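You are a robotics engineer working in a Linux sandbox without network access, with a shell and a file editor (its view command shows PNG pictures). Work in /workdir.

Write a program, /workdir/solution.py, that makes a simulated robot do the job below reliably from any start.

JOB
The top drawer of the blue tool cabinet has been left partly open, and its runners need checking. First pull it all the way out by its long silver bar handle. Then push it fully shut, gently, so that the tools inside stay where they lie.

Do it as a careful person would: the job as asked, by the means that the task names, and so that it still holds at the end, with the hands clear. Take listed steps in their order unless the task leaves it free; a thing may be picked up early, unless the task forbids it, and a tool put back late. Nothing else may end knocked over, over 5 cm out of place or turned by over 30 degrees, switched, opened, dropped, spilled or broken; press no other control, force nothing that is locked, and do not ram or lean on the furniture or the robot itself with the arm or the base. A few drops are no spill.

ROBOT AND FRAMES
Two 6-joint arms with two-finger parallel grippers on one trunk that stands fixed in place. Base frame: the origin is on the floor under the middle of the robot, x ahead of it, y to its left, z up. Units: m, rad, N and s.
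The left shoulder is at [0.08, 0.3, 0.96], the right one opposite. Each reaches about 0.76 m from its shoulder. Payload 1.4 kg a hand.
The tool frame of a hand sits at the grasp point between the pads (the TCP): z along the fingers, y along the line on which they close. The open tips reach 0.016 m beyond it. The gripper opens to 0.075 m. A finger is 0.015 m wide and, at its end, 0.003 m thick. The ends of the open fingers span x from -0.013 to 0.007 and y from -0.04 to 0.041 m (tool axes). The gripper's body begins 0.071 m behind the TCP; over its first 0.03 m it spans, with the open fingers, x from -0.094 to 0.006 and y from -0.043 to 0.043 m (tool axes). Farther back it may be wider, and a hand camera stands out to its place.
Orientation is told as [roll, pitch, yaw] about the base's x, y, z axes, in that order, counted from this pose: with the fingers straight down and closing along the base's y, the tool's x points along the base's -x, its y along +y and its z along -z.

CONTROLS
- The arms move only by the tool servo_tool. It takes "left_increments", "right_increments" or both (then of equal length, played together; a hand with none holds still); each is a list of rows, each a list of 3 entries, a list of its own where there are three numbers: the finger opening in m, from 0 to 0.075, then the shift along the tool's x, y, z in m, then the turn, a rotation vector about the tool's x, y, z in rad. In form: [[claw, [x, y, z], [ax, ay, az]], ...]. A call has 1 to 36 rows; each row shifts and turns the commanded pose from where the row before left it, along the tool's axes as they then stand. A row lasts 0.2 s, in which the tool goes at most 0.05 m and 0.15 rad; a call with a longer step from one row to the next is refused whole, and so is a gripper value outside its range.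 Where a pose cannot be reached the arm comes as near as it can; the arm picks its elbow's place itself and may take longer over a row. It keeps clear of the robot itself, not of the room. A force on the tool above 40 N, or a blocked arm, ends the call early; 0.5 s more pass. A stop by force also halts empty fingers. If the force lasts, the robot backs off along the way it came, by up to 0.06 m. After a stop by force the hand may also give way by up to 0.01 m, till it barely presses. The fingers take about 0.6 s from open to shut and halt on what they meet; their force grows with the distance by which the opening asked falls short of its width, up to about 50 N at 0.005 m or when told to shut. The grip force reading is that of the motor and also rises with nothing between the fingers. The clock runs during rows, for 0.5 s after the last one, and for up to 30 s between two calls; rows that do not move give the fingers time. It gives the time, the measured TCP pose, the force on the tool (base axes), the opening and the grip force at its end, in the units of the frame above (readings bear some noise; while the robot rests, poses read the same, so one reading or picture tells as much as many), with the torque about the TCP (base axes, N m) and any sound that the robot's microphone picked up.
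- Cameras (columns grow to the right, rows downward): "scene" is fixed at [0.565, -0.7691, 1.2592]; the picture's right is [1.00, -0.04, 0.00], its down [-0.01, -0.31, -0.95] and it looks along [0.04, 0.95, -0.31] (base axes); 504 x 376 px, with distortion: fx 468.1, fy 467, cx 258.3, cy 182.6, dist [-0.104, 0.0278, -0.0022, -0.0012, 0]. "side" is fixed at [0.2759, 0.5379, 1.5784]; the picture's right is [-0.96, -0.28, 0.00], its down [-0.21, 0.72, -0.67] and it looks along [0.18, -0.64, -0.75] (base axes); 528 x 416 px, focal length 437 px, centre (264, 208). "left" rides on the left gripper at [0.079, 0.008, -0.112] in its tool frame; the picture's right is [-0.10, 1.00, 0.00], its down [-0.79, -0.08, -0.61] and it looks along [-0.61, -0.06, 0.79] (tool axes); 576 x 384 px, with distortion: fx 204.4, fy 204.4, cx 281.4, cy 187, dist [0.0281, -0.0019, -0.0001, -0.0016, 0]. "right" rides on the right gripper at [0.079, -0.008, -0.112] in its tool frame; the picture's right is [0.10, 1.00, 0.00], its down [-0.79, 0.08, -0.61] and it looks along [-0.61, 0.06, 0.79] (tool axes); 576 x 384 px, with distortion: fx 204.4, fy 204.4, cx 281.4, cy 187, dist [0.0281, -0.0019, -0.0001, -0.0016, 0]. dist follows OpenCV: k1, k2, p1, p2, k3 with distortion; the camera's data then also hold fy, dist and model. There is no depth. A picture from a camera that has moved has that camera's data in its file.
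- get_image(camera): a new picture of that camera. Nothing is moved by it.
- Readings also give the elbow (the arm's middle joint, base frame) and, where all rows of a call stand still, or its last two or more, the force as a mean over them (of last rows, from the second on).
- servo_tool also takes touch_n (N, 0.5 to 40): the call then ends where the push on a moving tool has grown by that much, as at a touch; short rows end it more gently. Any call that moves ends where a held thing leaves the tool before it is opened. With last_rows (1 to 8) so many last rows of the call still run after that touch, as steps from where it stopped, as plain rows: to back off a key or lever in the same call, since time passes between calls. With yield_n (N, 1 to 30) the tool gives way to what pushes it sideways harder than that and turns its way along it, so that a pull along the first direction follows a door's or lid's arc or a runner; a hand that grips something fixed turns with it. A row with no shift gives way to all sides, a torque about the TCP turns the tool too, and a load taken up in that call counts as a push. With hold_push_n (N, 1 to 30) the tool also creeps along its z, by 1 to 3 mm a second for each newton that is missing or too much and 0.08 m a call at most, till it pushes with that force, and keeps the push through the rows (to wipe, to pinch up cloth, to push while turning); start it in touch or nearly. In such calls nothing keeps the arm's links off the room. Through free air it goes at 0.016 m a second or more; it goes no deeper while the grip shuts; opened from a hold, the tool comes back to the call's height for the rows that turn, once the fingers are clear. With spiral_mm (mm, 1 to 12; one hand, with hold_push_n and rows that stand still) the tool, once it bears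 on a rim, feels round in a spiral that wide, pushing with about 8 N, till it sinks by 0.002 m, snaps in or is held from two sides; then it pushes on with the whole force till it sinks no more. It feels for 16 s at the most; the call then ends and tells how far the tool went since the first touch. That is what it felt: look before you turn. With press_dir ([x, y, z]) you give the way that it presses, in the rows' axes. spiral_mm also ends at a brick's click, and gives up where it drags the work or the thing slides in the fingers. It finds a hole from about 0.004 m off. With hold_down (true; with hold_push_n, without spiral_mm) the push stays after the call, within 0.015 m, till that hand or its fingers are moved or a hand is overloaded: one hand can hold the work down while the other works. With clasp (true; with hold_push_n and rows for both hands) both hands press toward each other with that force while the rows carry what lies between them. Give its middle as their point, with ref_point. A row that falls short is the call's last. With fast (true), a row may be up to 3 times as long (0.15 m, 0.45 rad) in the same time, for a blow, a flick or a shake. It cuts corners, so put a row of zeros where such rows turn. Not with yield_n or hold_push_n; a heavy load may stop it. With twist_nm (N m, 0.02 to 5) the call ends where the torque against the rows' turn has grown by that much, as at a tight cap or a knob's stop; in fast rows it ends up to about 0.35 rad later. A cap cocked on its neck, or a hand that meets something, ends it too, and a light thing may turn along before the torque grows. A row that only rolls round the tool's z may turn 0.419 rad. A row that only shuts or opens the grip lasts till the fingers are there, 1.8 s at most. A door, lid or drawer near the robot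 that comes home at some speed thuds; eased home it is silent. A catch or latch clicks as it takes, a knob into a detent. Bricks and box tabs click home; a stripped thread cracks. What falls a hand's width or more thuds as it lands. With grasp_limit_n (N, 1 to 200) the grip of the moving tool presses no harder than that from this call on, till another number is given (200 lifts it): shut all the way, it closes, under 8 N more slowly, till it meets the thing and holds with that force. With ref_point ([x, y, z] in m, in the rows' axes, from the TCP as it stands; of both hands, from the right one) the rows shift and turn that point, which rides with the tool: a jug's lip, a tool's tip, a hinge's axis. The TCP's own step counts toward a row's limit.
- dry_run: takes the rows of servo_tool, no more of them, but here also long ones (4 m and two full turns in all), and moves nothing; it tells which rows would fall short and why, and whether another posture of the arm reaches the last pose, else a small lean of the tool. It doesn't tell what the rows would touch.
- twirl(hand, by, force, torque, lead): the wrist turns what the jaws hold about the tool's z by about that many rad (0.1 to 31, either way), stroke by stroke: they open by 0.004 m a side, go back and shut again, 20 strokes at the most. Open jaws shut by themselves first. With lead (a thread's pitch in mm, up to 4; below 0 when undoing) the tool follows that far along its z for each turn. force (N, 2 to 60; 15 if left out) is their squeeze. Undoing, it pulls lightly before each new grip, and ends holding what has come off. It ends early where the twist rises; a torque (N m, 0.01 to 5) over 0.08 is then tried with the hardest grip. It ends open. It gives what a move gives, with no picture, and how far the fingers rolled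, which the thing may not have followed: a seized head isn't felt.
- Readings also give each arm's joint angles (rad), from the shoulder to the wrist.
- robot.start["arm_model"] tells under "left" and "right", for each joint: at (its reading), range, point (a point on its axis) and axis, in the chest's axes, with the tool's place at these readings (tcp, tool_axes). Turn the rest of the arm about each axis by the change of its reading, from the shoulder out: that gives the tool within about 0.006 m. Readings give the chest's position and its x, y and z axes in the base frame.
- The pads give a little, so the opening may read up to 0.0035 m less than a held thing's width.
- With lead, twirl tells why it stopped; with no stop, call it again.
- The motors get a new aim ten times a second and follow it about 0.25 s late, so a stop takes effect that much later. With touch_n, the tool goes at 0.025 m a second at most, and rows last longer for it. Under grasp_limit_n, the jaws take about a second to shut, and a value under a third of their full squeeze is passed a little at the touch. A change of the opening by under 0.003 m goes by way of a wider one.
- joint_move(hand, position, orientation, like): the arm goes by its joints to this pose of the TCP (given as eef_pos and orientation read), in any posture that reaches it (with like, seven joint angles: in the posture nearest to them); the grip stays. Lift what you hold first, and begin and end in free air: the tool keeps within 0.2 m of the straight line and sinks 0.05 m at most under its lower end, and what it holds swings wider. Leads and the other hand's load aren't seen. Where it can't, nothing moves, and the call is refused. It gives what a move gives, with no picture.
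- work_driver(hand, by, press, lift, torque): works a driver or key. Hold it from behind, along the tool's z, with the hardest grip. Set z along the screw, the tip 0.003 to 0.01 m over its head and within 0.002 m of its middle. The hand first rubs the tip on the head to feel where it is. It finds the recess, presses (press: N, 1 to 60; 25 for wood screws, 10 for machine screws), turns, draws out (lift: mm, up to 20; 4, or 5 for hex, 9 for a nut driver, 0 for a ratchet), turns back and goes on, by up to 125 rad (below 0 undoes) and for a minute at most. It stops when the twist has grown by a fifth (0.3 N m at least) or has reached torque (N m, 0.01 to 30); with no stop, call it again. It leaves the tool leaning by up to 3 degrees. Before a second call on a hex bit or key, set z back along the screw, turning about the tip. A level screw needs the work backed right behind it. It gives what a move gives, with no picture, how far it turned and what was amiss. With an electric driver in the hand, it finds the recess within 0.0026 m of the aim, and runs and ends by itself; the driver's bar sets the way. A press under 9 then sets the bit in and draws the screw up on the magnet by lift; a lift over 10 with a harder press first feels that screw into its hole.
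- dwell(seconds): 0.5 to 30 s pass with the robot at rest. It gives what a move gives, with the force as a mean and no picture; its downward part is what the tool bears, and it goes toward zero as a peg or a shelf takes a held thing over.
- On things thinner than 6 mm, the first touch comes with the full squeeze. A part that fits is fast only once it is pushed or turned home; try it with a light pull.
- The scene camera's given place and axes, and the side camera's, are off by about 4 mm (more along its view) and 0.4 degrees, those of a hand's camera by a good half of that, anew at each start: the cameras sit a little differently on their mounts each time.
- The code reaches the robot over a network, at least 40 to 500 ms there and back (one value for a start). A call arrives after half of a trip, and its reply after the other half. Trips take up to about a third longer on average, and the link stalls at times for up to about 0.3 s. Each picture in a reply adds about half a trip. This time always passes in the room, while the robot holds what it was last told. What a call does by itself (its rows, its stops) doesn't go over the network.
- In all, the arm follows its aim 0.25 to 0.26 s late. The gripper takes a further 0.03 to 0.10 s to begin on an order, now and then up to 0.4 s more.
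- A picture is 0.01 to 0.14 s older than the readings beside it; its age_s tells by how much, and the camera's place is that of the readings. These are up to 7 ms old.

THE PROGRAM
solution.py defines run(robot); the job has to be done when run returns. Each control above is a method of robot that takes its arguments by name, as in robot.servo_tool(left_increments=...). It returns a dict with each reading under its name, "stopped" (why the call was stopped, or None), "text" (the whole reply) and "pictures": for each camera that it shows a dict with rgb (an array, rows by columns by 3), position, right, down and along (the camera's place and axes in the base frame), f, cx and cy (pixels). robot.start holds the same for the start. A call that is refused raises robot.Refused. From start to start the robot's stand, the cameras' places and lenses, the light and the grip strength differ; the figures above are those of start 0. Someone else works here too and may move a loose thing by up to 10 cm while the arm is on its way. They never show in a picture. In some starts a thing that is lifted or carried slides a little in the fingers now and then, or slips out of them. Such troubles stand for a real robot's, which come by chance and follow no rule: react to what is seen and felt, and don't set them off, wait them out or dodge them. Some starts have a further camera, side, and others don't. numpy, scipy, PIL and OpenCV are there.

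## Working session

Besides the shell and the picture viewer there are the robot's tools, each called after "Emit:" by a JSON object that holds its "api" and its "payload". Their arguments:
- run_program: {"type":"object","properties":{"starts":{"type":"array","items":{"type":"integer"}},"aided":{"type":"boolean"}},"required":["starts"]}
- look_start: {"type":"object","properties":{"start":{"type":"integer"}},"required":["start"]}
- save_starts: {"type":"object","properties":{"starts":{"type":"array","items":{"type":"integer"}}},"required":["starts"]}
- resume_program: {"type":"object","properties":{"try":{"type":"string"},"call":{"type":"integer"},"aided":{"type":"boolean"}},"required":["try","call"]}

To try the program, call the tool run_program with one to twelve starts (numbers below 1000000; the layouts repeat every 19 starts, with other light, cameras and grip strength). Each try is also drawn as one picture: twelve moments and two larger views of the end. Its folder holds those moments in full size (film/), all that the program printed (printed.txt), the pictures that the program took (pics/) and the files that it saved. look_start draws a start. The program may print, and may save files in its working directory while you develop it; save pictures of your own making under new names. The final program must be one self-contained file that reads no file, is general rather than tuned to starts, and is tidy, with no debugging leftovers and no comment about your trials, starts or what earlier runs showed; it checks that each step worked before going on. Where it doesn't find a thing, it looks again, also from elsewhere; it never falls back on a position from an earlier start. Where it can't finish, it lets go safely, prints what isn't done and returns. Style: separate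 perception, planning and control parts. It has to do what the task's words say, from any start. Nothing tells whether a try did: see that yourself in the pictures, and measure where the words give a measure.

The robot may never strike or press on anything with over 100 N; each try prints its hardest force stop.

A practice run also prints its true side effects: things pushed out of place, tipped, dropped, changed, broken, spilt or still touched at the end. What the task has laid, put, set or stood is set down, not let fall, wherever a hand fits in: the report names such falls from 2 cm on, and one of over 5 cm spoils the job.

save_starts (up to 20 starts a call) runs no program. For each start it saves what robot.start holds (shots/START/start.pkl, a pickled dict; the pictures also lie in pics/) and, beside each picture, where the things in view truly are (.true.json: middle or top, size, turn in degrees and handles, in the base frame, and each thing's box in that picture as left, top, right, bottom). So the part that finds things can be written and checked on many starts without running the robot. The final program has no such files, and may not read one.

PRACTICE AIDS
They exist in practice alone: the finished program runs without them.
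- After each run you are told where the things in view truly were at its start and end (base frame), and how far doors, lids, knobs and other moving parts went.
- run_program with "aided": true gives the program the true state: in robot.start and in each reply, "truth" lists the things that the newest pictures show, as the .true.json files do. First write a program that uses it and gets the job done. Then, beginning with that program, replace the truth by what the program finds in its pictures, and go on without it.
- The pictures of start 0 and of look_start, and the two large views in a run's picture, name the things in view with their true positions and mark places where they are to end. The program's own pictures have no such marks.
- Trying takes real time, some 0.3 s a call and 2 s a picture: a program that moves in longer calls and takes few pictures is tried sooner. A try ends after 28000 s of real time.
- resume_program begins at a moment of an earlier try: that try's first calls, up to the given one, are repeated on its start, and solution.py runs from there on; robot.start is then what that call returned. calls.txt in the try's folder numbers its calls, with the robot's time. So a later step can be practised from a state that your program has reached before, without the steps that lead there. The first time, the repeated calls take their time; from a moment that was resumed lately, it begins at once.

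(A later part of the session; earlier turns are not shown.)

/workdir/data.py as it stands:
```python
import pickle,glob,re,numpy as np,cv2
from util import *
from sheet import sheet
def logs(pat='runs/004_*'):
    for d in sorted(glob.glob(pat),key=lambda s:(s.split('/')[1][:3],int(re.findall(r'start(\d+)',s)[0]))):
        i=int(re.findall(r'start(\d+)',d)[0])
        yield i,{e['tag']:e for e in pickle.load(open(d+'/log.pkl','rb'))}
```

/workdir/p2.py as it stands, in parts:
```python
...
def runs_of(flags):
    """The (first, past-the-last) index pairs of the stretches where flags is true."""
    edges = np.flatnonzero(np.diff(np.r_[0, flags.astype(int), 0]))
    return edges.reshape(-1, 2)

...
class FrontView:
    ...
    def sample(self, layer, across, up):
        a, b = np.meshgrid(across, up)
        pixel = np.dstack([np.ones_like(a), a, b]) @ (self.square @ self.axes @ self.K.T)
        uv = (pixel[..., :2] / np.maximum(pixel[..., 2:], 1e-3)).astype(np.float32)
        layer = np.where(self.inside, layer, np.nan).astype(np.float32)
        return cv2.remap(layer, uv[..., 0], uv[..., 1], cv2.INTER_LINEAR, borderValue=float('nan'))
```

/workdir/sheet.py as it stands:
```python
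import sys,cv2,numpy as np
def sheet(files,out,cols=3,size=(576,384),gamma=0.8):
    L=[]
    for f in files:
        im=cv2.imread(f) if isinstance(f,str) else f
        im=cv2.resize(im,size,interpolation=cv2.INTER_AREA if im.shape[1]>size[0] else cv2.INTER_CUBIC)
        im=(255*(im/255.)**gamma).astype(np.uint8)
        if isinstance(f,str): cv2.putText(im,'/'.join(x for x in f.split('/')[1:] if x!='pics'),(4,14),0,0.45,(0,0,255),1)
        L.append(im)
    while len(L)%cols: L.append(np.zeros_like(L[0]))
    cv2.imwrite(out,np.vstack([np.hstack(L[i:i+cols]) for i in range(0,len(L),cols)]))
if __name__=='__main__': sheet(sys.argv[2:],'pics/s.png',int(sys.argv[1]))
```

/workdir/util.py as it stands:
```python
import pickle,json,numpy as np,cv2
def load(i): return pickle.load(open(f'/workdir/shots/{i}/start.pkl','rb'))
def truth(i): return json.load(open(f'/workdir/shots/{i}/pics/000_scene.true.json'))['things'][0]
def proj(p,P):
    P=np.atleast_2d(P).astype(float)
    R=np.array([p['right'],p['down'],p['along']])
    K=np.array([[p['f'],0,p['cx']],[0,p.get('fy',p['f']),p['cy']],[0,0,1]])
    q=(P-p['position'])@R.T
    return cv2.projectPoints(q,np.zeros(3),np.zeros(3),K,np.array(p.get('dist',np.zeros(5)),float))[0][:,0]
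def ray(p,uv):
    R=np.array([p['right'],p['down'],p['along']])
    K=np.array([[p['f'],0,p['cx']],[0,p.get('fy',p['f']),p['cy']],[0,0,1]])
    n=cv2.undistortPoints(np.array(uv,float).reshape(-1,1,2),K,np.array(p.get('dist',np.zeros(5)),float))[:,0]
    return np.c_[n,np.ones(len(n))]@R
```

View /workdir/pics/s.png

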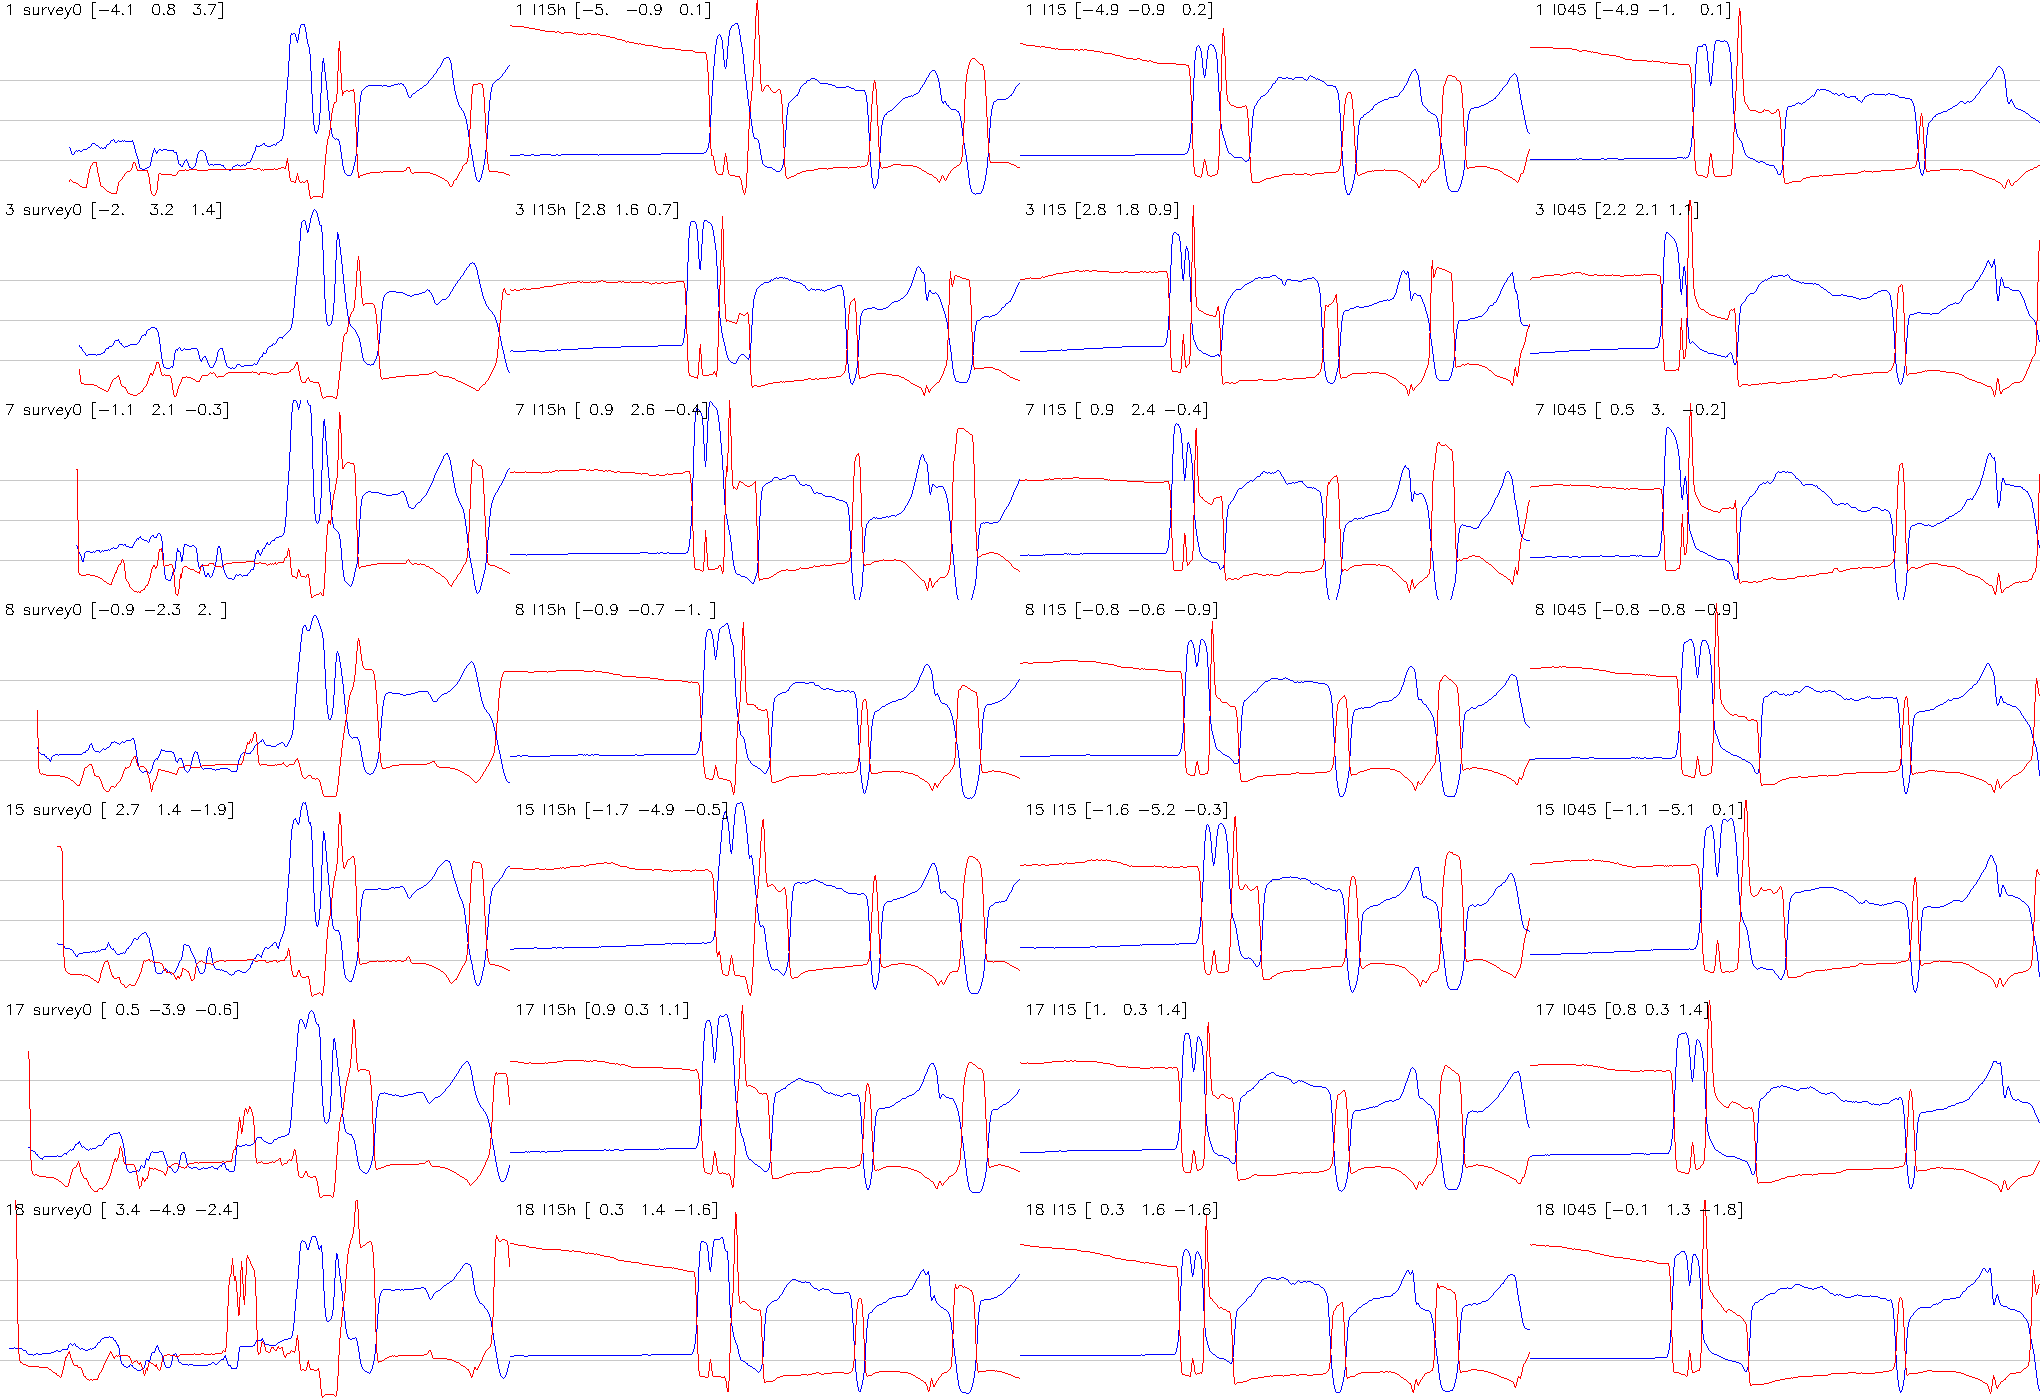

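```bash
cd /workdir; cat >> p2.py <<'E'

from scipy.ndimage import gaussian_filter1d
import warnings;warnings.simplefilter('ignore')
STEP=0.001
def strips(v,lo,hi):
    up=np.arange(0.7,-1.5,-STEP);ac=np.linspace(lo,hi,80)
    red=np.nanmedian(v.sample(v.rgb[...,0],ac,up),1);blue=np.nanmedian(v.sample(v.blue,ac,up),1)
    red=gaussian_filter1d(red,2);slope=np.gradient(red)
    paint=np.median(red[blue>0.6]);out=[]
    for a,b in runs_of(red>1.5*paint+15):
        if b-a<25 or a<30 or b>len(up)-30: continue
        if not (np.max(blue[a-30:a])>0.5 and np.min(blue[b+15:b+30])>0.35 and np.min(blue[a:b])<0.35): continue
        top=a-10+np.argmax(slope[a-10:a+15]);bot=b-15+np.argmin(slope[b-15:b+10]);crest=a+np.argmax(red[a:b])
        n=np.argmax(~(blue[b+15:]>0.3))+15
        out.append((up[top],up[crest],up[bot],n*STEP))
    return out
def carcass(v):
    ac=np.arange(-2,2,0.004);up=np.arange(0,-1.5,-0.01)
    n=(v.sample(v.blue,ac,up)>0.45).sum(0)
    r=runs_of(n>0.3*n.max());a,b=r[np.argmax(r[:,1]-r[:,0])]
    return ac[a],ac[b-1]
def ends(v,s,lo,hi):
    ac=np.arange(lo-0.7,hi+0.7,STEP)
    h=s[1]-s[2]
    lip=np.mean(v.sample(v.rgb[...,0],ac,s[2]+np.linspace(0.012,0.022,4)),0)
    under=np.mean(v.sample(v.blue,ac,s[2]-np.linspace(0.02,0.04,4)),0)
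    dark=np.nanmedian(v.sample(v.rgb[...,0],ac,s[2]-np.linspace(0.02,0.04,4))[:,under>0.5])
    mid=(ac>lo)&(ac<hi)
    on=(lip>(np.nanmedian(lip[mid])+dark)/2)&(under>0.4*np.nanmedian(under[mid]))
    r=runs_of(on);r=r[r[:,1]-r[:,0]>80]
    r=r[(ac[r[:,1]-1]>lo)&(ac[r[:,0]]<hi)]
    return ac[r[0,0]],ac[r[-1,1]-1]
E
cat > t4.py <<'E'
from data import *
from p2 import *
np.set_printoptions(precision=3,suppress=True,linewidth=200)
E=[]
for i,l in logs():
    H=np.array(truth(i)['handles'][0]);g=None;o=f'{i:2d}';row=[]
    for tag in ('l15h','l15','l09','l045','l045h'):
        p=l[tag]['pics']['left']
        v=FrontView(p) if g is None else FrontView(p,g,0.02)
        g=v.square
        t,c,b,n=strips(v,0,0.5)[0]
        D=H[0]-0.0015-v.position[0]
        Da=0.021/(c-b);Db=(0.022-0.035*min(t,0))/(t-b)
        row.append((D,c-b,t-b,t))
        o+=f' | {1e3*(Da-D):4.0f} {1e3*(Db-D):4.0f} z{1e3*(v.position[2]+b*D-0.901):3.0f}'
    E.append(row);print(o)
E=np.array(E)
print('crest',(E[...,0]*E[...,1]).mean(0)*1e3,(E[...,0]*E[...,1]).std(0)*1e3)
print('outer',(E[...,0]*E[...,2]+0.035*np.minimum(E[...,3],0)).mean(0)*1e3,(E[...,0]*E[...,2]+0.035*np.minimum(E[...,3],0)).std(0)*1e3)
for i,l in logs():
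    H=np.array(truth(i)['handles'][0]);o=f'{i:2d}'
    for tag in ('survey0','survey1'):
        R=[]
        for c in ('left','right'):
            v=FrontView(l[tag]['pics'][c]);lo,hi=carcass(v);w=hi-lo
            S=strips(v,lo+0.1*w,hi-0.1*w)
            R.append((v.position,[ends(v,s,lo+0.1*w,hi-0.1*w) for s in S[:2]],S,(lo,hi)))
        B=R[0][0][1]-R[1][0][1]
        def st(e0,e1):
            e0,e1=np.array(e0),np.array(e1)
            L=B/(e1.mean()/np.ptp(e1)-e0.mean()/np.ptp(e0))
            return L,np.mean([R[0][0][0]+L/np.ptp(e0),R[1][0][0]+L/np.ptp(e1)]),R[0][0][1]+L*e0.mean()/np.ptp(e0)
        a=st(R[0][1][0],R[1][1][0]);b=st(R[0][1][1],R[1][1][1]);c=st(R[0][3],R[1][3])
        lip=[r[0][0]+0.021/(r[2][0][1]-r[2][0][2])-H[0] for r in R]
        o+=f' | n{len(R[0][2])}{len(R[1][2])} top L{a[0]:.3f} {a[1]-H[0]:6.3f} {a[2]-H[1]:6.3f} low L{b[0]:.3f} {b[1]-H[0]-0.08:6.3f} car W{c[0]:.3f} {c[1]-H[0]-0.08:6.3f} lip {np.array(lip)}'
    print(o)
E
python3 t4.py
```

```text
 1 |  -19  -47 z -8 |  -19  -29 z -9 |  -10  -18 z-10 |   -5   -7 z -8 |   -8  -23 z -8
 3 |  -30  -51 z 16 |  -29  -30 z 16 |  -24  -24 z 15 |  -20  -20 z 16 |  -19  -19 z 17
 4 |  -22  -44 z -1 |  -15  -23 z -2 |   -7  -12 z -2 |   -5   -6 z -1 |   -5   -6 z  0
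 5 |  -11    6 z -2 |   -5  -19 z -3 |   -2  -11 z -3 |    3   -1 z -3 |    2    1 z -1
 6 |  -27  -54 z-10 |  -20  -32 z-11 |  -14  -18 z -9 |  -11  -13 z-10 |  -11  -27 z -9
 7 |  -33  -53 z 12 |  -30  -32 z 13 |  -25  -25 z 12 |  -21  -20 z 12 |  -21  -20 z 13
 8 |  -18   -3 z  3 |  -16  -23 z  2 |  -11  -14 z  2 |   -8   -8 z  3 |   -7   -8 z  5
12 |  -31  -23 z 11 |  -30  -33 z 11 |  -24  -26 z 10 |  -19  -21 z 11 |  -20  -21 z 12
13 |  -30  -34 z 23 |  -25  -32 z 24 |  -25  -27 z 25 |  -22  -23 z 25 |  -21  -21 z 25Traceback (most recent call last):
  File "/workdir/t4.py", line 11, in <module>
    t,c,b,n=strips(v,0,0.5)[0]
            ~~~~~~~~~~~~~~~^^^
IndexError: list index out of range
```

```bash
cd /workdir && ls && cat p2.py && cat lib0.py && cat kin.py && cat t4.py && cat data.py && cat util.py
```

```text
data.py
kin.py
lib0.py
p1.py
p2.py
pics
runs
sheet.py
shots
solution.py
start0
t2.py
t3.py
t4.py
util.py
from dataclasses import dataclass
import cv2
import numpy as np
from scipy.optimize import least_squares
from scipy.spatial.transform import Rotation

LIP_HEIGHT = 0.022
PLATE_DEPTH = 0.035

def turn(rotvec):
    return Rotation.from_rotvec(rotvec).as_matrix()

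def runs_of(flags):
    """The (first, past-the-last) index pairs of the stretches where flags is true."""
    edges = np.flatnonzero(np.diff(np.r_[0, flags.astype(int), 0]))
    return edges.reshape(-1, 2)

def blueness(rgb):
    rgb = cv2.GaussianBlur(rgb.astype(np.float32), (0, 0), 0.6)
    return np.log((rgb[..., 2] + 8) / (rgb[..., 0] + 8))

class FrontView:
    SCALE = 300
    def __init__(self, picture, guess=np.eye(3), spread=0.1):
        self.position = np.array(picture["position"], float)
        self.K = np.array([[picture["f"], 0, picture["cx"]],
                           [0, picture.get("fy", picture["f"]), picture["cy"]], [0, 0, 1]])
        dist = np.array(picture.get("dist", np.zeros(5)), float)
        self.inside = cv2.undistort(np.ones(picture["rgb"].shape[:2], np.float32), self.K, dist) > 0.99
        self.rgb = cv2.undistort(picture["rgb"], self.K, dist)
        blue = blueness(self.rgb)
        plain, paint = np.percentile(blue[self.inside], [40, 95])
        self.contrast = paint - plain
        self.blue = (blue - plain) / max(self.contrast, 0.2)
        self.axes = np.array([picture["right"], picture["down"], picture["along"]]).T
        self.square = self._find_square(guess, spread)

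    def _edges(self):
        detector = cv2.createLineSegmentDetector()
        layers = (255 * (self.rgb[..., 0] / 255) ** 0.6, np.clip(60 + 110 * self.blue, 0, 255))
        found = [detector.detect(layer.astype(np.uint8))[0] for layer in layers]
        ends = np.concatenate([f.reshape(-1, 2, 2) for f in found if f is not None]).astype(float)
        length = np.linalg.norm(ends[:, 0] - ends[:, 1], axis=1)
        paint = cv2.GaussianBlur(self.blue, (0, 0), 1.5) > 0.5
        near = cv2.dilate(paint.astype(np.uint8), np.ones((9, 9), np.uint8))
        near &= cv2.erode(self.inside.astype(np.uint8), np.ones((7, 7), np.uint8))
        share = np.linspace(0.1, 0.9, 9)[None, :, None]
        at = np.clip(ends[:, :1] * (1 - share) + ends[:, 1:] * share, 0, np.array(near.shape[::-1]) - 1).astype(int)
        keep = (length > 15) & (near[at[..., 1], at[..., 0]].mean(axis=1) > 0.7)
        self.dbg=ends[keep]
        rays = np.dstack([ends[keep], np.ones((keep.sum(), 2))]) @ (self.axes @ np.linalg.inv(self.K)).T
        normals = np.cross(rays[:, 0], rays[:, 1])
        return normals / np.linalg.norm(normals, axis=1, keepdims=True), length[keep]

    def _find_square(self, guess, spread):
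        normals, length = self._edges()
        normals = normals @ guess.T
        tilt, yaw = np.linspace(-2, 2, 13) * spread, np.linspace(-4, 4, 25) * spread
        grid = np.stack(np.meshgrid(tilt, tilt, yaw), -1).reshape(-1, 3)
        misfit = np.abs(turn(grid)[:, 1:] @ normals.T).min(axis=1)
        start = grid[(np.exp(-0.5 * (misfit / 0.03) ** 2) @ length).argmax()]
        weight = np.minimum(length, 120) / 0.3
        def residual(x):
            return np.r_[weight * np.abs(turn(x)[1:] @ normals.T).min(axis=0), x / spread]
        fit = least_squares(residual, start, loss="cauchy", f_scale=1.5)
        self.res=np.abs(turn(fit.x)[1:] @ normals.T)*weight
        return turn(fit.x) @ guess

    def sample(self, layer, across, up):
        a, b = np.meshgrid(across, up)
        pixel = np.dstack([np.ones_like(a), a, b]) @ (self.square @ self.axes @ self.K.T)
        uv = (pixel[..., :2] / np.maximum(pixel[..., 2:], 1e-3)).astype(np.float32)
        layer = np.where(self.inside, layer, np.nan).astype(np.float32)
        return cv2.remap(layer, uv[..., 0], uv[..., 1], cv2.INTER_LINEAR, borderValue=float('nan'))

from scipy.ndimage import gaussian_filter1d
import warnings;warnings.simplefilter('ignore')
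STEP=0.001
def strips(v,lo,hi):
    up=np.arange(0.7,-1.5,-STEP);ac=np.linspace(lo,hi,80)
    red=np.nanmedian(v.sample(v.rgb[...,0],ac,up),1);blue=np.nanmedian(v.sample(v.blue,ac,up),1)
    red=gaussian_filter1d(red,2);slope=np.gradient(red)
    paint=np.median(red[blue>0.6]);out=[]
    for a,b in runs_of(red>1.5*paint+15):
        if b-a<25 or a<30 or b>len(up)-30: continue
        if not (np.max(blue[a-30:a])>0.5 and np.min(blue[b+15:b+30])>0.35 and np.min(blue[a:b])<0.35): continue
        top=a-10+np.argmax(slope[a-10:a+15]);bot=b-15+np.argmin(slope[b-15:b+10]);crest=a+np.argmax(red[a:b])
        n=np.argmax(~(blue[b+15:]>0.3))+15
        out.append((up[top],up[crest],up[bot],n*STEP))
    return out
def carcass(v):
    ac=np.arange(-2,2,0.004);up=np.arange(0,-1.5,-0.01)
    n=(v.sample(v.blue,ac,up)>0.45).sum(0)
    r=runs_of(n>0.3*n.max());a,b=r[np.argmax(r[:,1]-r[:,0])]
    return ac[a],ac[b-1]
def ends(v,s,lo,hi):
    ac=np.arange(lo-0.7,hi+0.7,STEP)
    h=s[1]-s[2]
    lip=np.mean(v.sample(v.rgb[...,0],ac,s[2]+np.linspace(0.012,0.022,4)),0)
    under=np.mean(v.sample(v.blue,ac,s[2]-np.linspace(0.02,0.04,4)),0)
    dark=np.nanmedian(v.sample(v.rgb[...,0],ac,s[2]-np.linspace(0.02,0.04,4))[:,under>0.5])
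    mid=(ac>lo)&(ac<hi)
    on=(lip>(np.nanmedian(lip[mid])+dark)/2)&(under>0.4*np.nanmedian(under[mid]))
    r=runs_of(on);r=r[r[:,1]-r[:,0]>80]
    r=r[(ac[r[:,1]-1]>lo)&(ac[r[:,0]]<hi)]
    return ac[r[0,0]],ac[r[-1,1]-1]
import numpy as np, pickle
from scipy.spatial.transform import Rotation as Rot, Slerp
np.set_printoptions(precision=4,suppress=True,linewidth=170)
R0=np.diag([-1.,1,-1])
def pose(r,h): return np.array(r[h+'_eef_pos'],float),Rot.from_euler('xyz',r[h+'_orientation']).as_matrix()@R0
def hand(pitch,yaw,side):
    pitch,yaw=np.radians([pitch,yaw])
    z=np.array([np.cos(pitch)*np.cos(yaw),np.cos(pitch)*np.sin(yaw),-np.sin(pitch)])
    x=side*np.array([-np.sin(yaw),np.cos(yaw),0])
    return np.c_[x,np.cross(z,x),z]
def tilt(pitch,yaw=0):
    return Rot.from_euler('xyz',[0,-pitch,yaw],degrees=True).as_matrix()@R0
def rows(p0,Ra,p1,Rb,claw,step=0.03,turn=0.12,n=None):
    rv=Rot.from_matrix(Ra.T@Rb).as_rotvec()
    if n is None: n=int(max(1,np.ceil(np.linalg.norm(p1-p0)/step),np.ceil(np.linalg.norm(rv)/turn)))
    out=[];R=Ra
    for i in range(n):
        out.append([claw,(R.T@(p1-p0)/n).tolist(),(rv/n).tolist()]);R=R@Rot.from_rotvec(rv/n).as_matrix()
    return out
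class B:
    def __init__(s,robot): s.robot=robot;s.r=robot.start;s.log=[]
    def show(s,tag,h,tgt=None):
        r=s.r;p,R=pose(r,h)
        t=[x['now'] for x in r.get('truth',[]) if 'now' in x] if isinstance(r.get('truth'),list) else r.get('truth')
        e='' if tgt is None else f'err {p-tgt[0]} {np.degrees(Rot.from_matrix(R@tgt[1].T).as_rotvec()).round(1)}'
        print(f"{tag} t={r['t']} p={p} F={r[h+'_contact_force']} w={r[h+'_grip_width']} ff={r[h+'_finger_force']} q={r[h+'_joint angles']} stop={r['stopped']} {e} now={t} pics={list(r.get('pictures',{}))}")
    def go(s,h,p1,Rb,claw,tag='',step=0.03,n=None,**k):
        p1=np.array(p1,float);p0,Ra=pose(s.r,h)
        s.r=s.robot.servo_tool(**{h+'_increments':rows(p0,Ra,p1,Rb,claw,step,n=n)},**k)
        s.show(tag,h,(p1,Rb));return s.r
    def shot(s,tag,cams):
        d={'tag':tag,'r':{k:v for k,v in s.r.items() if k!='pictures'},'pics':{}}
        for c in cams:
            try: r=s.robot.get_image(camera=c)
            except s.robot.Refused: continue
            d['pics'][c]=r['pictures'][c]; d['truth']=r.get('truth',d.get('truth'))
        s.log.append(d);pickle.dump(s.log,open('log.pkl','wb'))
        pass
def both(b,pl,Rl,pr,Rr,claw):
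    n=1
    for h,p,R in (('left',pl,Rl),('right',pr,Rr)):
        n=max(n,len(rows(*pose(b.r,h),np.array(p),R,claw)))
    b.r=b.robot.servo_tool(left_increments=rows(*pose(b.r,'left'),np.array(pl),Rl,claw,n=n),right_increments=rows(*pose(b.r,'right'),np.array(pr),Rr,claw,n=n))
    b.show('both','left',(np.array(pl),Rl));b.show('both','right',(np.array(pr),Rr))
    extra(b)
def extra(b):
    for l in b.r['text'].split('\n'):
        if not l.startswith(('t:','left_','right_','chest','left joints allow','right joints allow')): print('    >>',l)
import numpy as np
from scipy.spatial.transform import Rotation as Rot
from scipy.optimize import least_squares
from util import *
class Kin:
    def __init__(s,m,chest=(0,0,0.96)):
        k=[0,1,3,4,5,6]
        s.at=np.array(m['at'])[k]; s.rng=np.array(m['range'])[k]; s.pt=np.array(m['point'])[k]+chest
        s.ax=np.array(m['axis'])[k]; s.ax/=np.linalg.norm(s.ax,axis=1)[:,None]
        s.tcp=np.array(m['tcp'])+chest; s.R=Rot.from_matrix(np.array(m['tool_axes']).T).as_matrix()
    def fk(s,q,pts=False):
        R=np.eye(3);t=np.zeros(3);P=[]
        for a,p,d in zip(s.ax,s.pt,q-s.at):
            P.append(R@p+t)
            r=Rot.from_rotvec(a*d).as_matrix()
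            t=t+R@(p-r@p);R=R@r
        if pts: return np.array(P)
        return R@s.tcp+t,R@s.R
    def ik(s,p,R,q0):
        def f(q):
            a,b=s.fk(q); return np.r_[a-p,0.2*Rot.from_matrix(b@R.T).as_rotvec()]
        r=least_squares(f,np.clip(q0,s.rng[:,0]+1e-3,s.rng[:,1]-1e-3),bounds=(s.rng[:,0],s.rng[:,1]))
        return r.x,np.linalg.norm(r.fun)
def hand(pitch,yaw,side):
    z=np.array([np.cos(pitch)*np.cos(yaw),np.cos(pitch)*np.sin(yaw),-np.sin(pitch)])
    x=side*np.array([-np.sin(yaw),np.cos(yaw),0])
    return np.c_[x,np.cross(z,x),z]
if __name__=='__main__':
    np.set_printoptions(precision=2,suppress=True,linewidth=150)
    K=Kin(load(0)['arm_model']['left'])
    for pitch in (0,5,10,15):
      for side in (-1,):
       for yaw in (0,-20):
        for y in (-0.1,-0.05,0,0.05,0.1,0.15):
            q=np.array([0.4,1.0,1.6,-0.5,1.5,side*1.57]);o=''
            for x in (0.80,0.77,0.74,0.71,0.66,0.6,0.5,0.45,0.41,0.38,0.35,0.32):
                best=None
                for sg in (1,-1):
                    q0=q.copy();q0[5]=sg*1.57
                    r=K.ik(np.array([x,y,0.912]),hand(np.radians(pitch),np.radians(yaw),side),q0)
                    if best is None or r[1]<best[1]: best=r
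                q,e=best
                m=np.minimum(q-K.rng[:,0],K.rng[:,1]-q)
                o+=f' {m.min():.2f}j{m.argmin()+1}' if e<1e-3 else '   --- '
            print(pitch,side,yaw,f'{y:5.2f}',o)
from data import *
from p2 import *
np.set_printoptions(precision=3,suppress=True,linewidth=200)
E=[]
for i,l in logs():
    H=np.array(truth(i)['handles'][0]);g=None;o=f'{i:2d}';row=[]
    for tag in ('l15h','l15','l09','l045','l045h'):
        p=l[tag]['pics']['left']
        v=FrontView(p) if g is None else FrontView(p,g,0.02)
        g=v.square
        t,c,b,n=strips(v,0,0.5)[0]
        D=H[0]-0.0015-v.position[0]
        Da=0.021/(c-b);Db=(0.022-0.035*min(t,0))/(t-b)
        row.append((D,c-b,t-b,t))
        o+=f' | {1e3*(Da-D):4.0f} {1e3*(Db-D):4.0f} z{1e3*(v.position[2]+b*D-0.901):3.0f}'
    E.append(row);print(o)
E=np.array(E)
print('crest',(E[...,0]*E[...,1]).mean(0)*1e3,(E[...,0]*E[...,1]).std(0)*1e3)
print('outer',(E[...,0]*E[...,2]+0.035*np.minimum(E[...,3],0)).mean(0)*1e3,(E[...,0]*E[...,2]+0.035*np.minimum(E[...,3],0)).std(0)*1e3)
for i,l in logs():
    H=np.array(truth(i)['handles'][0]);o=f'{i:2d}'
    for tag in ('survey0','survey1'):
        R=[]
        for c in ('left','right'):
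            v=FrontView(l[tag]['pics'][c]);lo,hi=carcass(v);w=hi-lo
            S=strips(v,lo+0.1*w,hi-0.1*w)
            R.append((v.position,[ends(v,s,lo+0.1*w,hi-0.1*w) for s in S[:2]],S,(lo,hi)))
        B=R[0][0][1]-R[1][0][1]
        def st(e0,e1):
            e0,e1=np.array(e0),np.array(e1)
            L=B/(e1.mean()/np.ptp(e1)-e0.mean()/np.ptp(e0))
            return L,np.mean([R[0][0][0]+L/np.ptp(e0),R[1][0][0]+L/np.ptp(e1)]),R[0][0][1]+L*e0.mean()/np.ptp(e0)
        a=st(R[0][1][0],R[1][1][0]);b=st(R[0][1][1],R[1][1][1]);c=st(R[0][3],R[1][3])
        lip=[r[0][0]+0.021/(r[2][0][1]-r[2][0][2])-H[0] for r in R]
        o+=f' | n{len(R[0][2])}{len(R[1][2])} top L{a[0]:.3f} {a[1]-H[0]:6.3f} {a[2]-H[1]:6.3f} low L{b[0]:.3f} {b[1]-H[0]-0.08:6.3f} car W{c[0]:.3f} {c[1]-H[0]-0.08:6.3f} lip {np.array(lip)}'
    print(o)
import pickle,glob,re,numpy as np,cv2
from util import *
from sheet import sheet
def logs(pat='runs/004_*'):
    for d in sorted(glob.glob(pat),key=lambda s:(s.split('/')[1][:3],int(re.findall(r'start(\d+)',s)[0]))):
        i=int(re.findall(r'start(\d+)',d)[0])
        yield i,{e['tag']:e for e in pickle.load(open(d+'/log.pkl','rb'))}
import pickle,json,numpy as np,cv2
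def load(i): return pickle.load(open(f'/workdir/shots/{i}/start.pkl','rb'))
def truth(i): return json.load(open(f'/workdir/shots/{i}/pics/000_scene.true.json'))['things'][0]
def proj(p,P):
    P=np.atleast_2d(P).astype(float)
    R=np.array([p['right'],p['down'],p['along']])
    K=np.array([[p['f'],0,p['cx']],[0,p.get('fy',p['f']),p['cy']],[0,0,1]])
    q=(P-p['position'])@R.T
    return cv2.projectPoints(q,np.zeros(3),np.zeros(3),K,np.array(p.get('dist',np.zeros(5)),float))[0][:,0]
def ray(p,uv):
    R=np.array([p['right'],p['down'],p['along']])
    K=np.array([[p['f'],0,p['cx']],[0,p.get('fy',p['f']),p['cy']],[0,0,1]])
    n=cv2.undistortPoints(np.array(uv,float).reshape(-1,1,2),K,np.array(p.get('dist',np.zeros(5)),float))[:,0]
    return np.c_[n,np.ones(len(n))]@R
```

```bash
cd /workdir && cat solution.py && cat sheet.py && ls runs && ls runs/004_start1 && nproc
```

```text
import numpy as np, pickle
from scipy.spatial.transform import Rotation as Rot, Slerp
np.set_printoptions(precision=4,suppress=True,linewidth=170)
R0=np.diag([-1.,1,-1])
def pose(r,h): return np.array(r[h+'_eef_pos'],float),Rot.from_euler('xyz',r[h+'_orientation']).as_matrix()@R0
def hand(pitch,yaw,side):
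    pitch,yaw=np.radians([pitch,yaw])
    z=np.array([np.cos(pitch)*np.cos(yaw),np.cos(pitch)*np.sin(yaw),-np.sin(pitch)])
    x=side*np.array([-np.sin(yaw),np.cos(yaw),0])
    return np.c_[x,np.cross(z,x),z]
def tilt(pitch,yaw=0):
    return Rot.from_euler('xyz',[0,-pitch,yaw],degrees=True).as_matrix()@R0
def rows(p0,Ra,p1,Rb,claw,step=0.03,turn=0.12,n=None):
    rv=Rot.from_matrix(Ra.T@Rb).as_rotvec()
    if n is None: n=int(max(1,np.ceil(np.linalg.norm(p1-p0)/step),np.ceil(np.linalg.norm(rv)/turn)))
    out=[];R=Ra
    for i in range(n):
        out.append([claw,(R.T@(p1-p0)/n).tolist(),(rv/n).tolist()]);R=R@Rot.from_rotvec(rv/n).as_matrix()
    return out
class B:
    def __init__(s,robot): s.robot=robot;s.r=robot.start;s.log=[]
    def show(s,tag,h,tgt=None):
        r=s.r;p,R=pose(r,h)
        t=[x['now'] for x in r.get('truth',[]) if 'now' in x] if isinstance(r.get('truth'),list) else r.get('truth')
        e='' if tgt is None else f'err {p-tgt[0]} {np.degrees(Rot.from_matrix(R@tgt[1].T).as_rotvec()).round(1)}'
        print(f"{tag} t={r['t']} p={p} F={r[h+'_contact_force']} w={r[h+'_grip_width']} ff={r[h+'_finger_force']} q={r[h+'_joint angles']} stop={r['stopped']} {e} now={t} pics={list(r.get('pictures',{}))}")
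    def go(s,h,p1,Rb,claw,tag='',step=0.03,n=None,**k):
        p1=np.array(p1,float);p0,Ra=pose(s.r,h)
        s.r=s.robot.servo_tool(**{h+'_increments':rows(p0,Ra,p1,Rb,claw,step,n=n)},**k)
        s.show(tag,h,(p1,Rb));return s.r
    def shot(s,tag,cams):
        d={'tag':tag,'r':{k:v for k,v in s.r.items() if k!='pictures'},'pics':{}}
        for c in cams:
            try: r=s.robot.get_image(camera=c)
            except s.robot.Refused: continue
            d['pics'][c]=r['pictures'][c]; d['truth']=r.get('truth',d.get('truth'))
        s.log.append(d);pickle.dump(s.log,open('log.pkl','wb'))
        pass
def both(b,pl,Rl,pr,Rr,claw):
    n=1
    for h,p,R in (('left',pl,Rl),('right',pr,Rr)):
        n=max(n,len(rows(*pose(b.r,h),np.array(p),R,claw)))
    b.r=b.robot.servo_tool(left_increments=rows(*pose(b.r,'left'),np.array(pl),Rl,claw,n=n),right_increments=rows(*pose(b.r,'right'),np.array(pr),Rr,claw,n=n))
    b.show('both','left',(np.array(pl),Rl));b.show('both','right',(np.array(pr),Rr))
    extra(b)
def extra(b):
    for l in b.r['text'].split('\n'):
        if not l.startswith(('t:','left_','right_','chest','left joints allow','right joints allow')): print('    >>',l)
def run(robot):
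    b=B(robot);out=open('out.txt','w')
    cmd=[0.]
    def slide(d,n,tag,**k):
        p,R=pose(b.r,'left')
        b.r=r=robot.servo_tool(left_increments=rows(p,R,p+[d,0,0],R,0,n=n),**k);cmd[0]+=d
        t=[x['now'] for x in r.get('truth',[]) if x['name'].startswith('top tool')]
        ex=[l[:90] for l in r['text'].split('\n') if not l.startswith(('t:','left_','right_','chest','left joints allow','right joints allow','stops so'))]
        print(tag,r['t'],f'{cmd[0]:.4f}',r['left_eef_pos'],r['left_contact_force'],r['left_grip_width'],t,r['left_joint angles'][4],r['left_joint angles'][6],ex,file=out,flush=True)
        return r
    slide(-0.012,6,'start')
    slide(-0.14,35,'pull',touch_n=12)
    slide(-0.13,35,'pull',touch_n=12)
    for i in range(30):
        r=slide(-0.003,2,'small')
        if r['left_contact_force'][0]>33 or r['stopped']: break
    b.shot('out',['left'])
    for i in range(4): slide(0.006,3,'back')
    slide(0.03,15,'back')
    slide(-0.07,35,'pull 10mm/s',touch_n=10)
    slide(0.02,10,'back')
    slide(0.16,35,'push',touch_n=12)
    r=slide(0.16,35,'push',touch_n=12)
    slide(0.708-r['left_eef_pos'][0],10,'push')
    for i in range(30):
        r=slide(0.002,2,'small')
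        if r['left_contact_force'][0]<-30 or r['stopped']: break
    for i in range(16): slide(-0.003,2,'reopen')
    slide(0.05,35,'push 7mm/s',touch_n=10)
    for i in range(30):
        r=slide(0.002,2,'small')
        if r['left_contact_force'][0]<-25 or r['stopped']: break
import sys,cv2,numpy as np
def sheet(files,out,cols=3,size=(576,384),gamma=0.8):
    L=[]
    for f in files:
        im=cv2.imread(f) if isinstance(f,str) else f
        im=cv2.resize(im,size,interpolation=cv2.INTER_AREA if im.shape[1]>size[0] else cv2.INTER_CUBIC)
        im=(255*(im/255.)**gamma).astype(np.uint8)
        if isinstance(f,str): cv2.putText(im,'/'.join(x for x in f.split('/')[1:] if x!='pics'),(4,14),0,0.45,(0,0,255),1)
        L.append(im)
    while len(L)%cols: L.append(np.zeros_like(L[0]))
    cv2.imwrite(out,np.vstack([np.hstack(L[i:i+cols]) for i in range(0,len(L),cols)]))
if __name__=='__main__': sheet(sys.argv[2:],'pics/s.png',int(sys.argv[1]))
002_start0
003_start0
004_start1
004_start12
004_start13
004_start15
004_start17
004_start18
004_start3
004_start4
004_start5
004_start6
004_start7
004_start8
005_start0
calls.txt
film
film.png
log.pkl
pics
printed.txt
solution.py
2
```

```bash
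cd /workdir && cat > v1.py <<'E'
from data import *
L=[]
for i,l in logs():
    if i in (1,15,17):
        for tag,c in (('survey0','left'),('survey1','right'),('l15h','left'),('l045','left')):
            im=l[tag]['pics'][c]['rgb'][...,::-1].copy();cv2.putText(im,f'{i} {tag} {c}',(4,14),0,0.5,(0,0,255),1);L.append(im)
sheet(L,'pics/s.png',4,(480,320))
E
python3 v1.py; cat runs/004_start1/solution.py | tail -60; cat shots/0/pics/000_scene.true.json
```

```text
    x=side*np.array([-np.sin(yaw),np.cos(yaw),0])
    return np.c_[x,np.cross(z,x),z]
def tilt(pitch,yaw=0):
    return Rot.from_euler('xyz',[0,-pitch,yaw],degrees=True).as_matrix()@R0
def rows(p0,Ra,p1,Rb,claw,step=0.03,turn=0.12,n=None):
    rv=Rot.from_matrix(Ra.T@Rb).as_rotvec()
    if n is None: n=int(max(1,np.ceil(np.linalg.norm(p1-p0)/step),np.ceil(np.linalg.norm(rv)/turn)))
    out=[];R=Ra
    for i in range(n):
        out.append([claw,(R.T@(p1-p0)/n).tolist(),(rv/n).tolist()]);R=R@Rot.from_rotvec(rv/n).as_matrix()
    return out
class B:
    def __init__(s,robot): s.robot=robot;s.r=robot.start;s.log=[]
    def show(s,tag,h,tgt=None):
        r=s.r;p,R=pose(r,h)
        t=[x['now'] for x in r.get('truth',[]) if 'now' in x] if isinstance(r.get('truth'),list) else r.get('truth')
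        e='' if tgt is None else f'err {p-tgt[0]} {np.degrees(Rot.from_matrix(R@tgt[1].T).as_rotvec()).round(1)}'
        print(f"{tag} t={r['t']} p={p} F={r[h+'_contact_force']} w={r[h+'_grip_width']} ff={r[h+'_finger_force']} q={r[h+'_joint angles']} stop={r['stopped']} {e} now={t} pics={list(r.get('pictures',{}))}")
    def go(s,h,p1,Rb,claw,tag='',step=0.03,n=None,**k):
        p1=np.array(p1,float);p0,Ra=pose(s.r,h)
        s.r=s.robot.servo_tool(**{h+'_increments':rows(p0,Ra,p1,Rb,claw,step,n=n)},**k)
        s.show(tag,h,(p1,Rb));return s.r
    def shot(s,tag,cams):
        d={'tag':tag,'r':{k:v for k,v in s.r.items() if k!='pictures'},'pics':{}}
        for c in cams:
            try: r=s.robot.get_image(camera=c)
            except s.robot.Refused: continue
            d['pics'][c]=r['pictures'][c]; d['truth']=r.get('truth',d.get('truth'))
        s.log.append(d);pickle.dump(s.log,open('log.pkl','wb'))
        pass
def both(b,pl,Rl,pr,Rr,claw):
    n=1
    for h,p,R in (('left',pl,Rl),('right',pr,Rr)):
        n=max(n,len(rows(*pose(b.r,h),np.array(p),R,claw)))
    b.r=b.robot.servo_tool(left_increments=rows(*pose(b.r,'left'),np.array(pl),Rl,claw,n=n),right_increments=rows(*pose(b.r,'right'),np.array(pr),Rr,claw,n=n))
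    b.show('both','left',(np.array(pl),Rl));b.show('both','right',(np.array(pr),Rr))
    extra(b)
def extra(b):
    for l in b.r['text'].split('\n'):
        if not l.startswith(('t:','left_','right_','chest','left joints allow','right joints allow')): print('    >>',l)
def run(robot):
    import cv2;print(cv2.__version__)
    b=B(robot)
    H=np.array([x for x in robot.start['truth'] if 'handles' in x][0]['handles'][0])
    for i,(t,z,c) in enumerate(((36,1.07,0),(36,1.07,H[1]))):
        both(b,[0.40,c+0.15,z],tilt(t,-10),[0.40,c-0.15,z],tilt(t,10),0.004)
        b.shot(f'survey{i}',['left','right'])
    b.go('right',[0.33,-0.45,1.10],tilt(50,10),0.075,'park');extra(b)
    G=hand(7,0,-1);y=0.02 if H[0]<0.67 else 0.07
    b.go('left',[H[0]-0.15,y,H[2]+0.03],G,0.075,'turn');extra(b)
    b.shot('l15h',['left'])
    b.go('left',[H[0]-0.15,y,H[2]-0.01],G,0.075,'down',step=0.015)
    b.shot('l15',['left'])
    b.go('left',[H[0]-0.09,y,H[2]-0.01],G,0.075,'near',step=0.015)
    b.shot('l09',['left'])
    b.go('left',[H[0]-0.045,y,H[2]-0.005],G,0.075,'near',step=0.01)
    b.shot('l045',['left','scene'])
    b.go('left',[H[0]-0.045,y,H[2]+0.02],G,0.075,'near',step=0.01)
    b.shot('l045h',['left'])
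    print('.'*1500)
{"time_s": 0.0, "things": [{"name": "top tool cabinet drawer", "centre": [0.802, -0.1, 0.852], "handles": [[0.646, -0.1, 0.912]], "moves": "slides", "axis": [-1.0, 0.0, 0.0], "now": 0.08, "shut_open": [0.0, 0.375], "box": [274, 187, 439, 384]}]}
```

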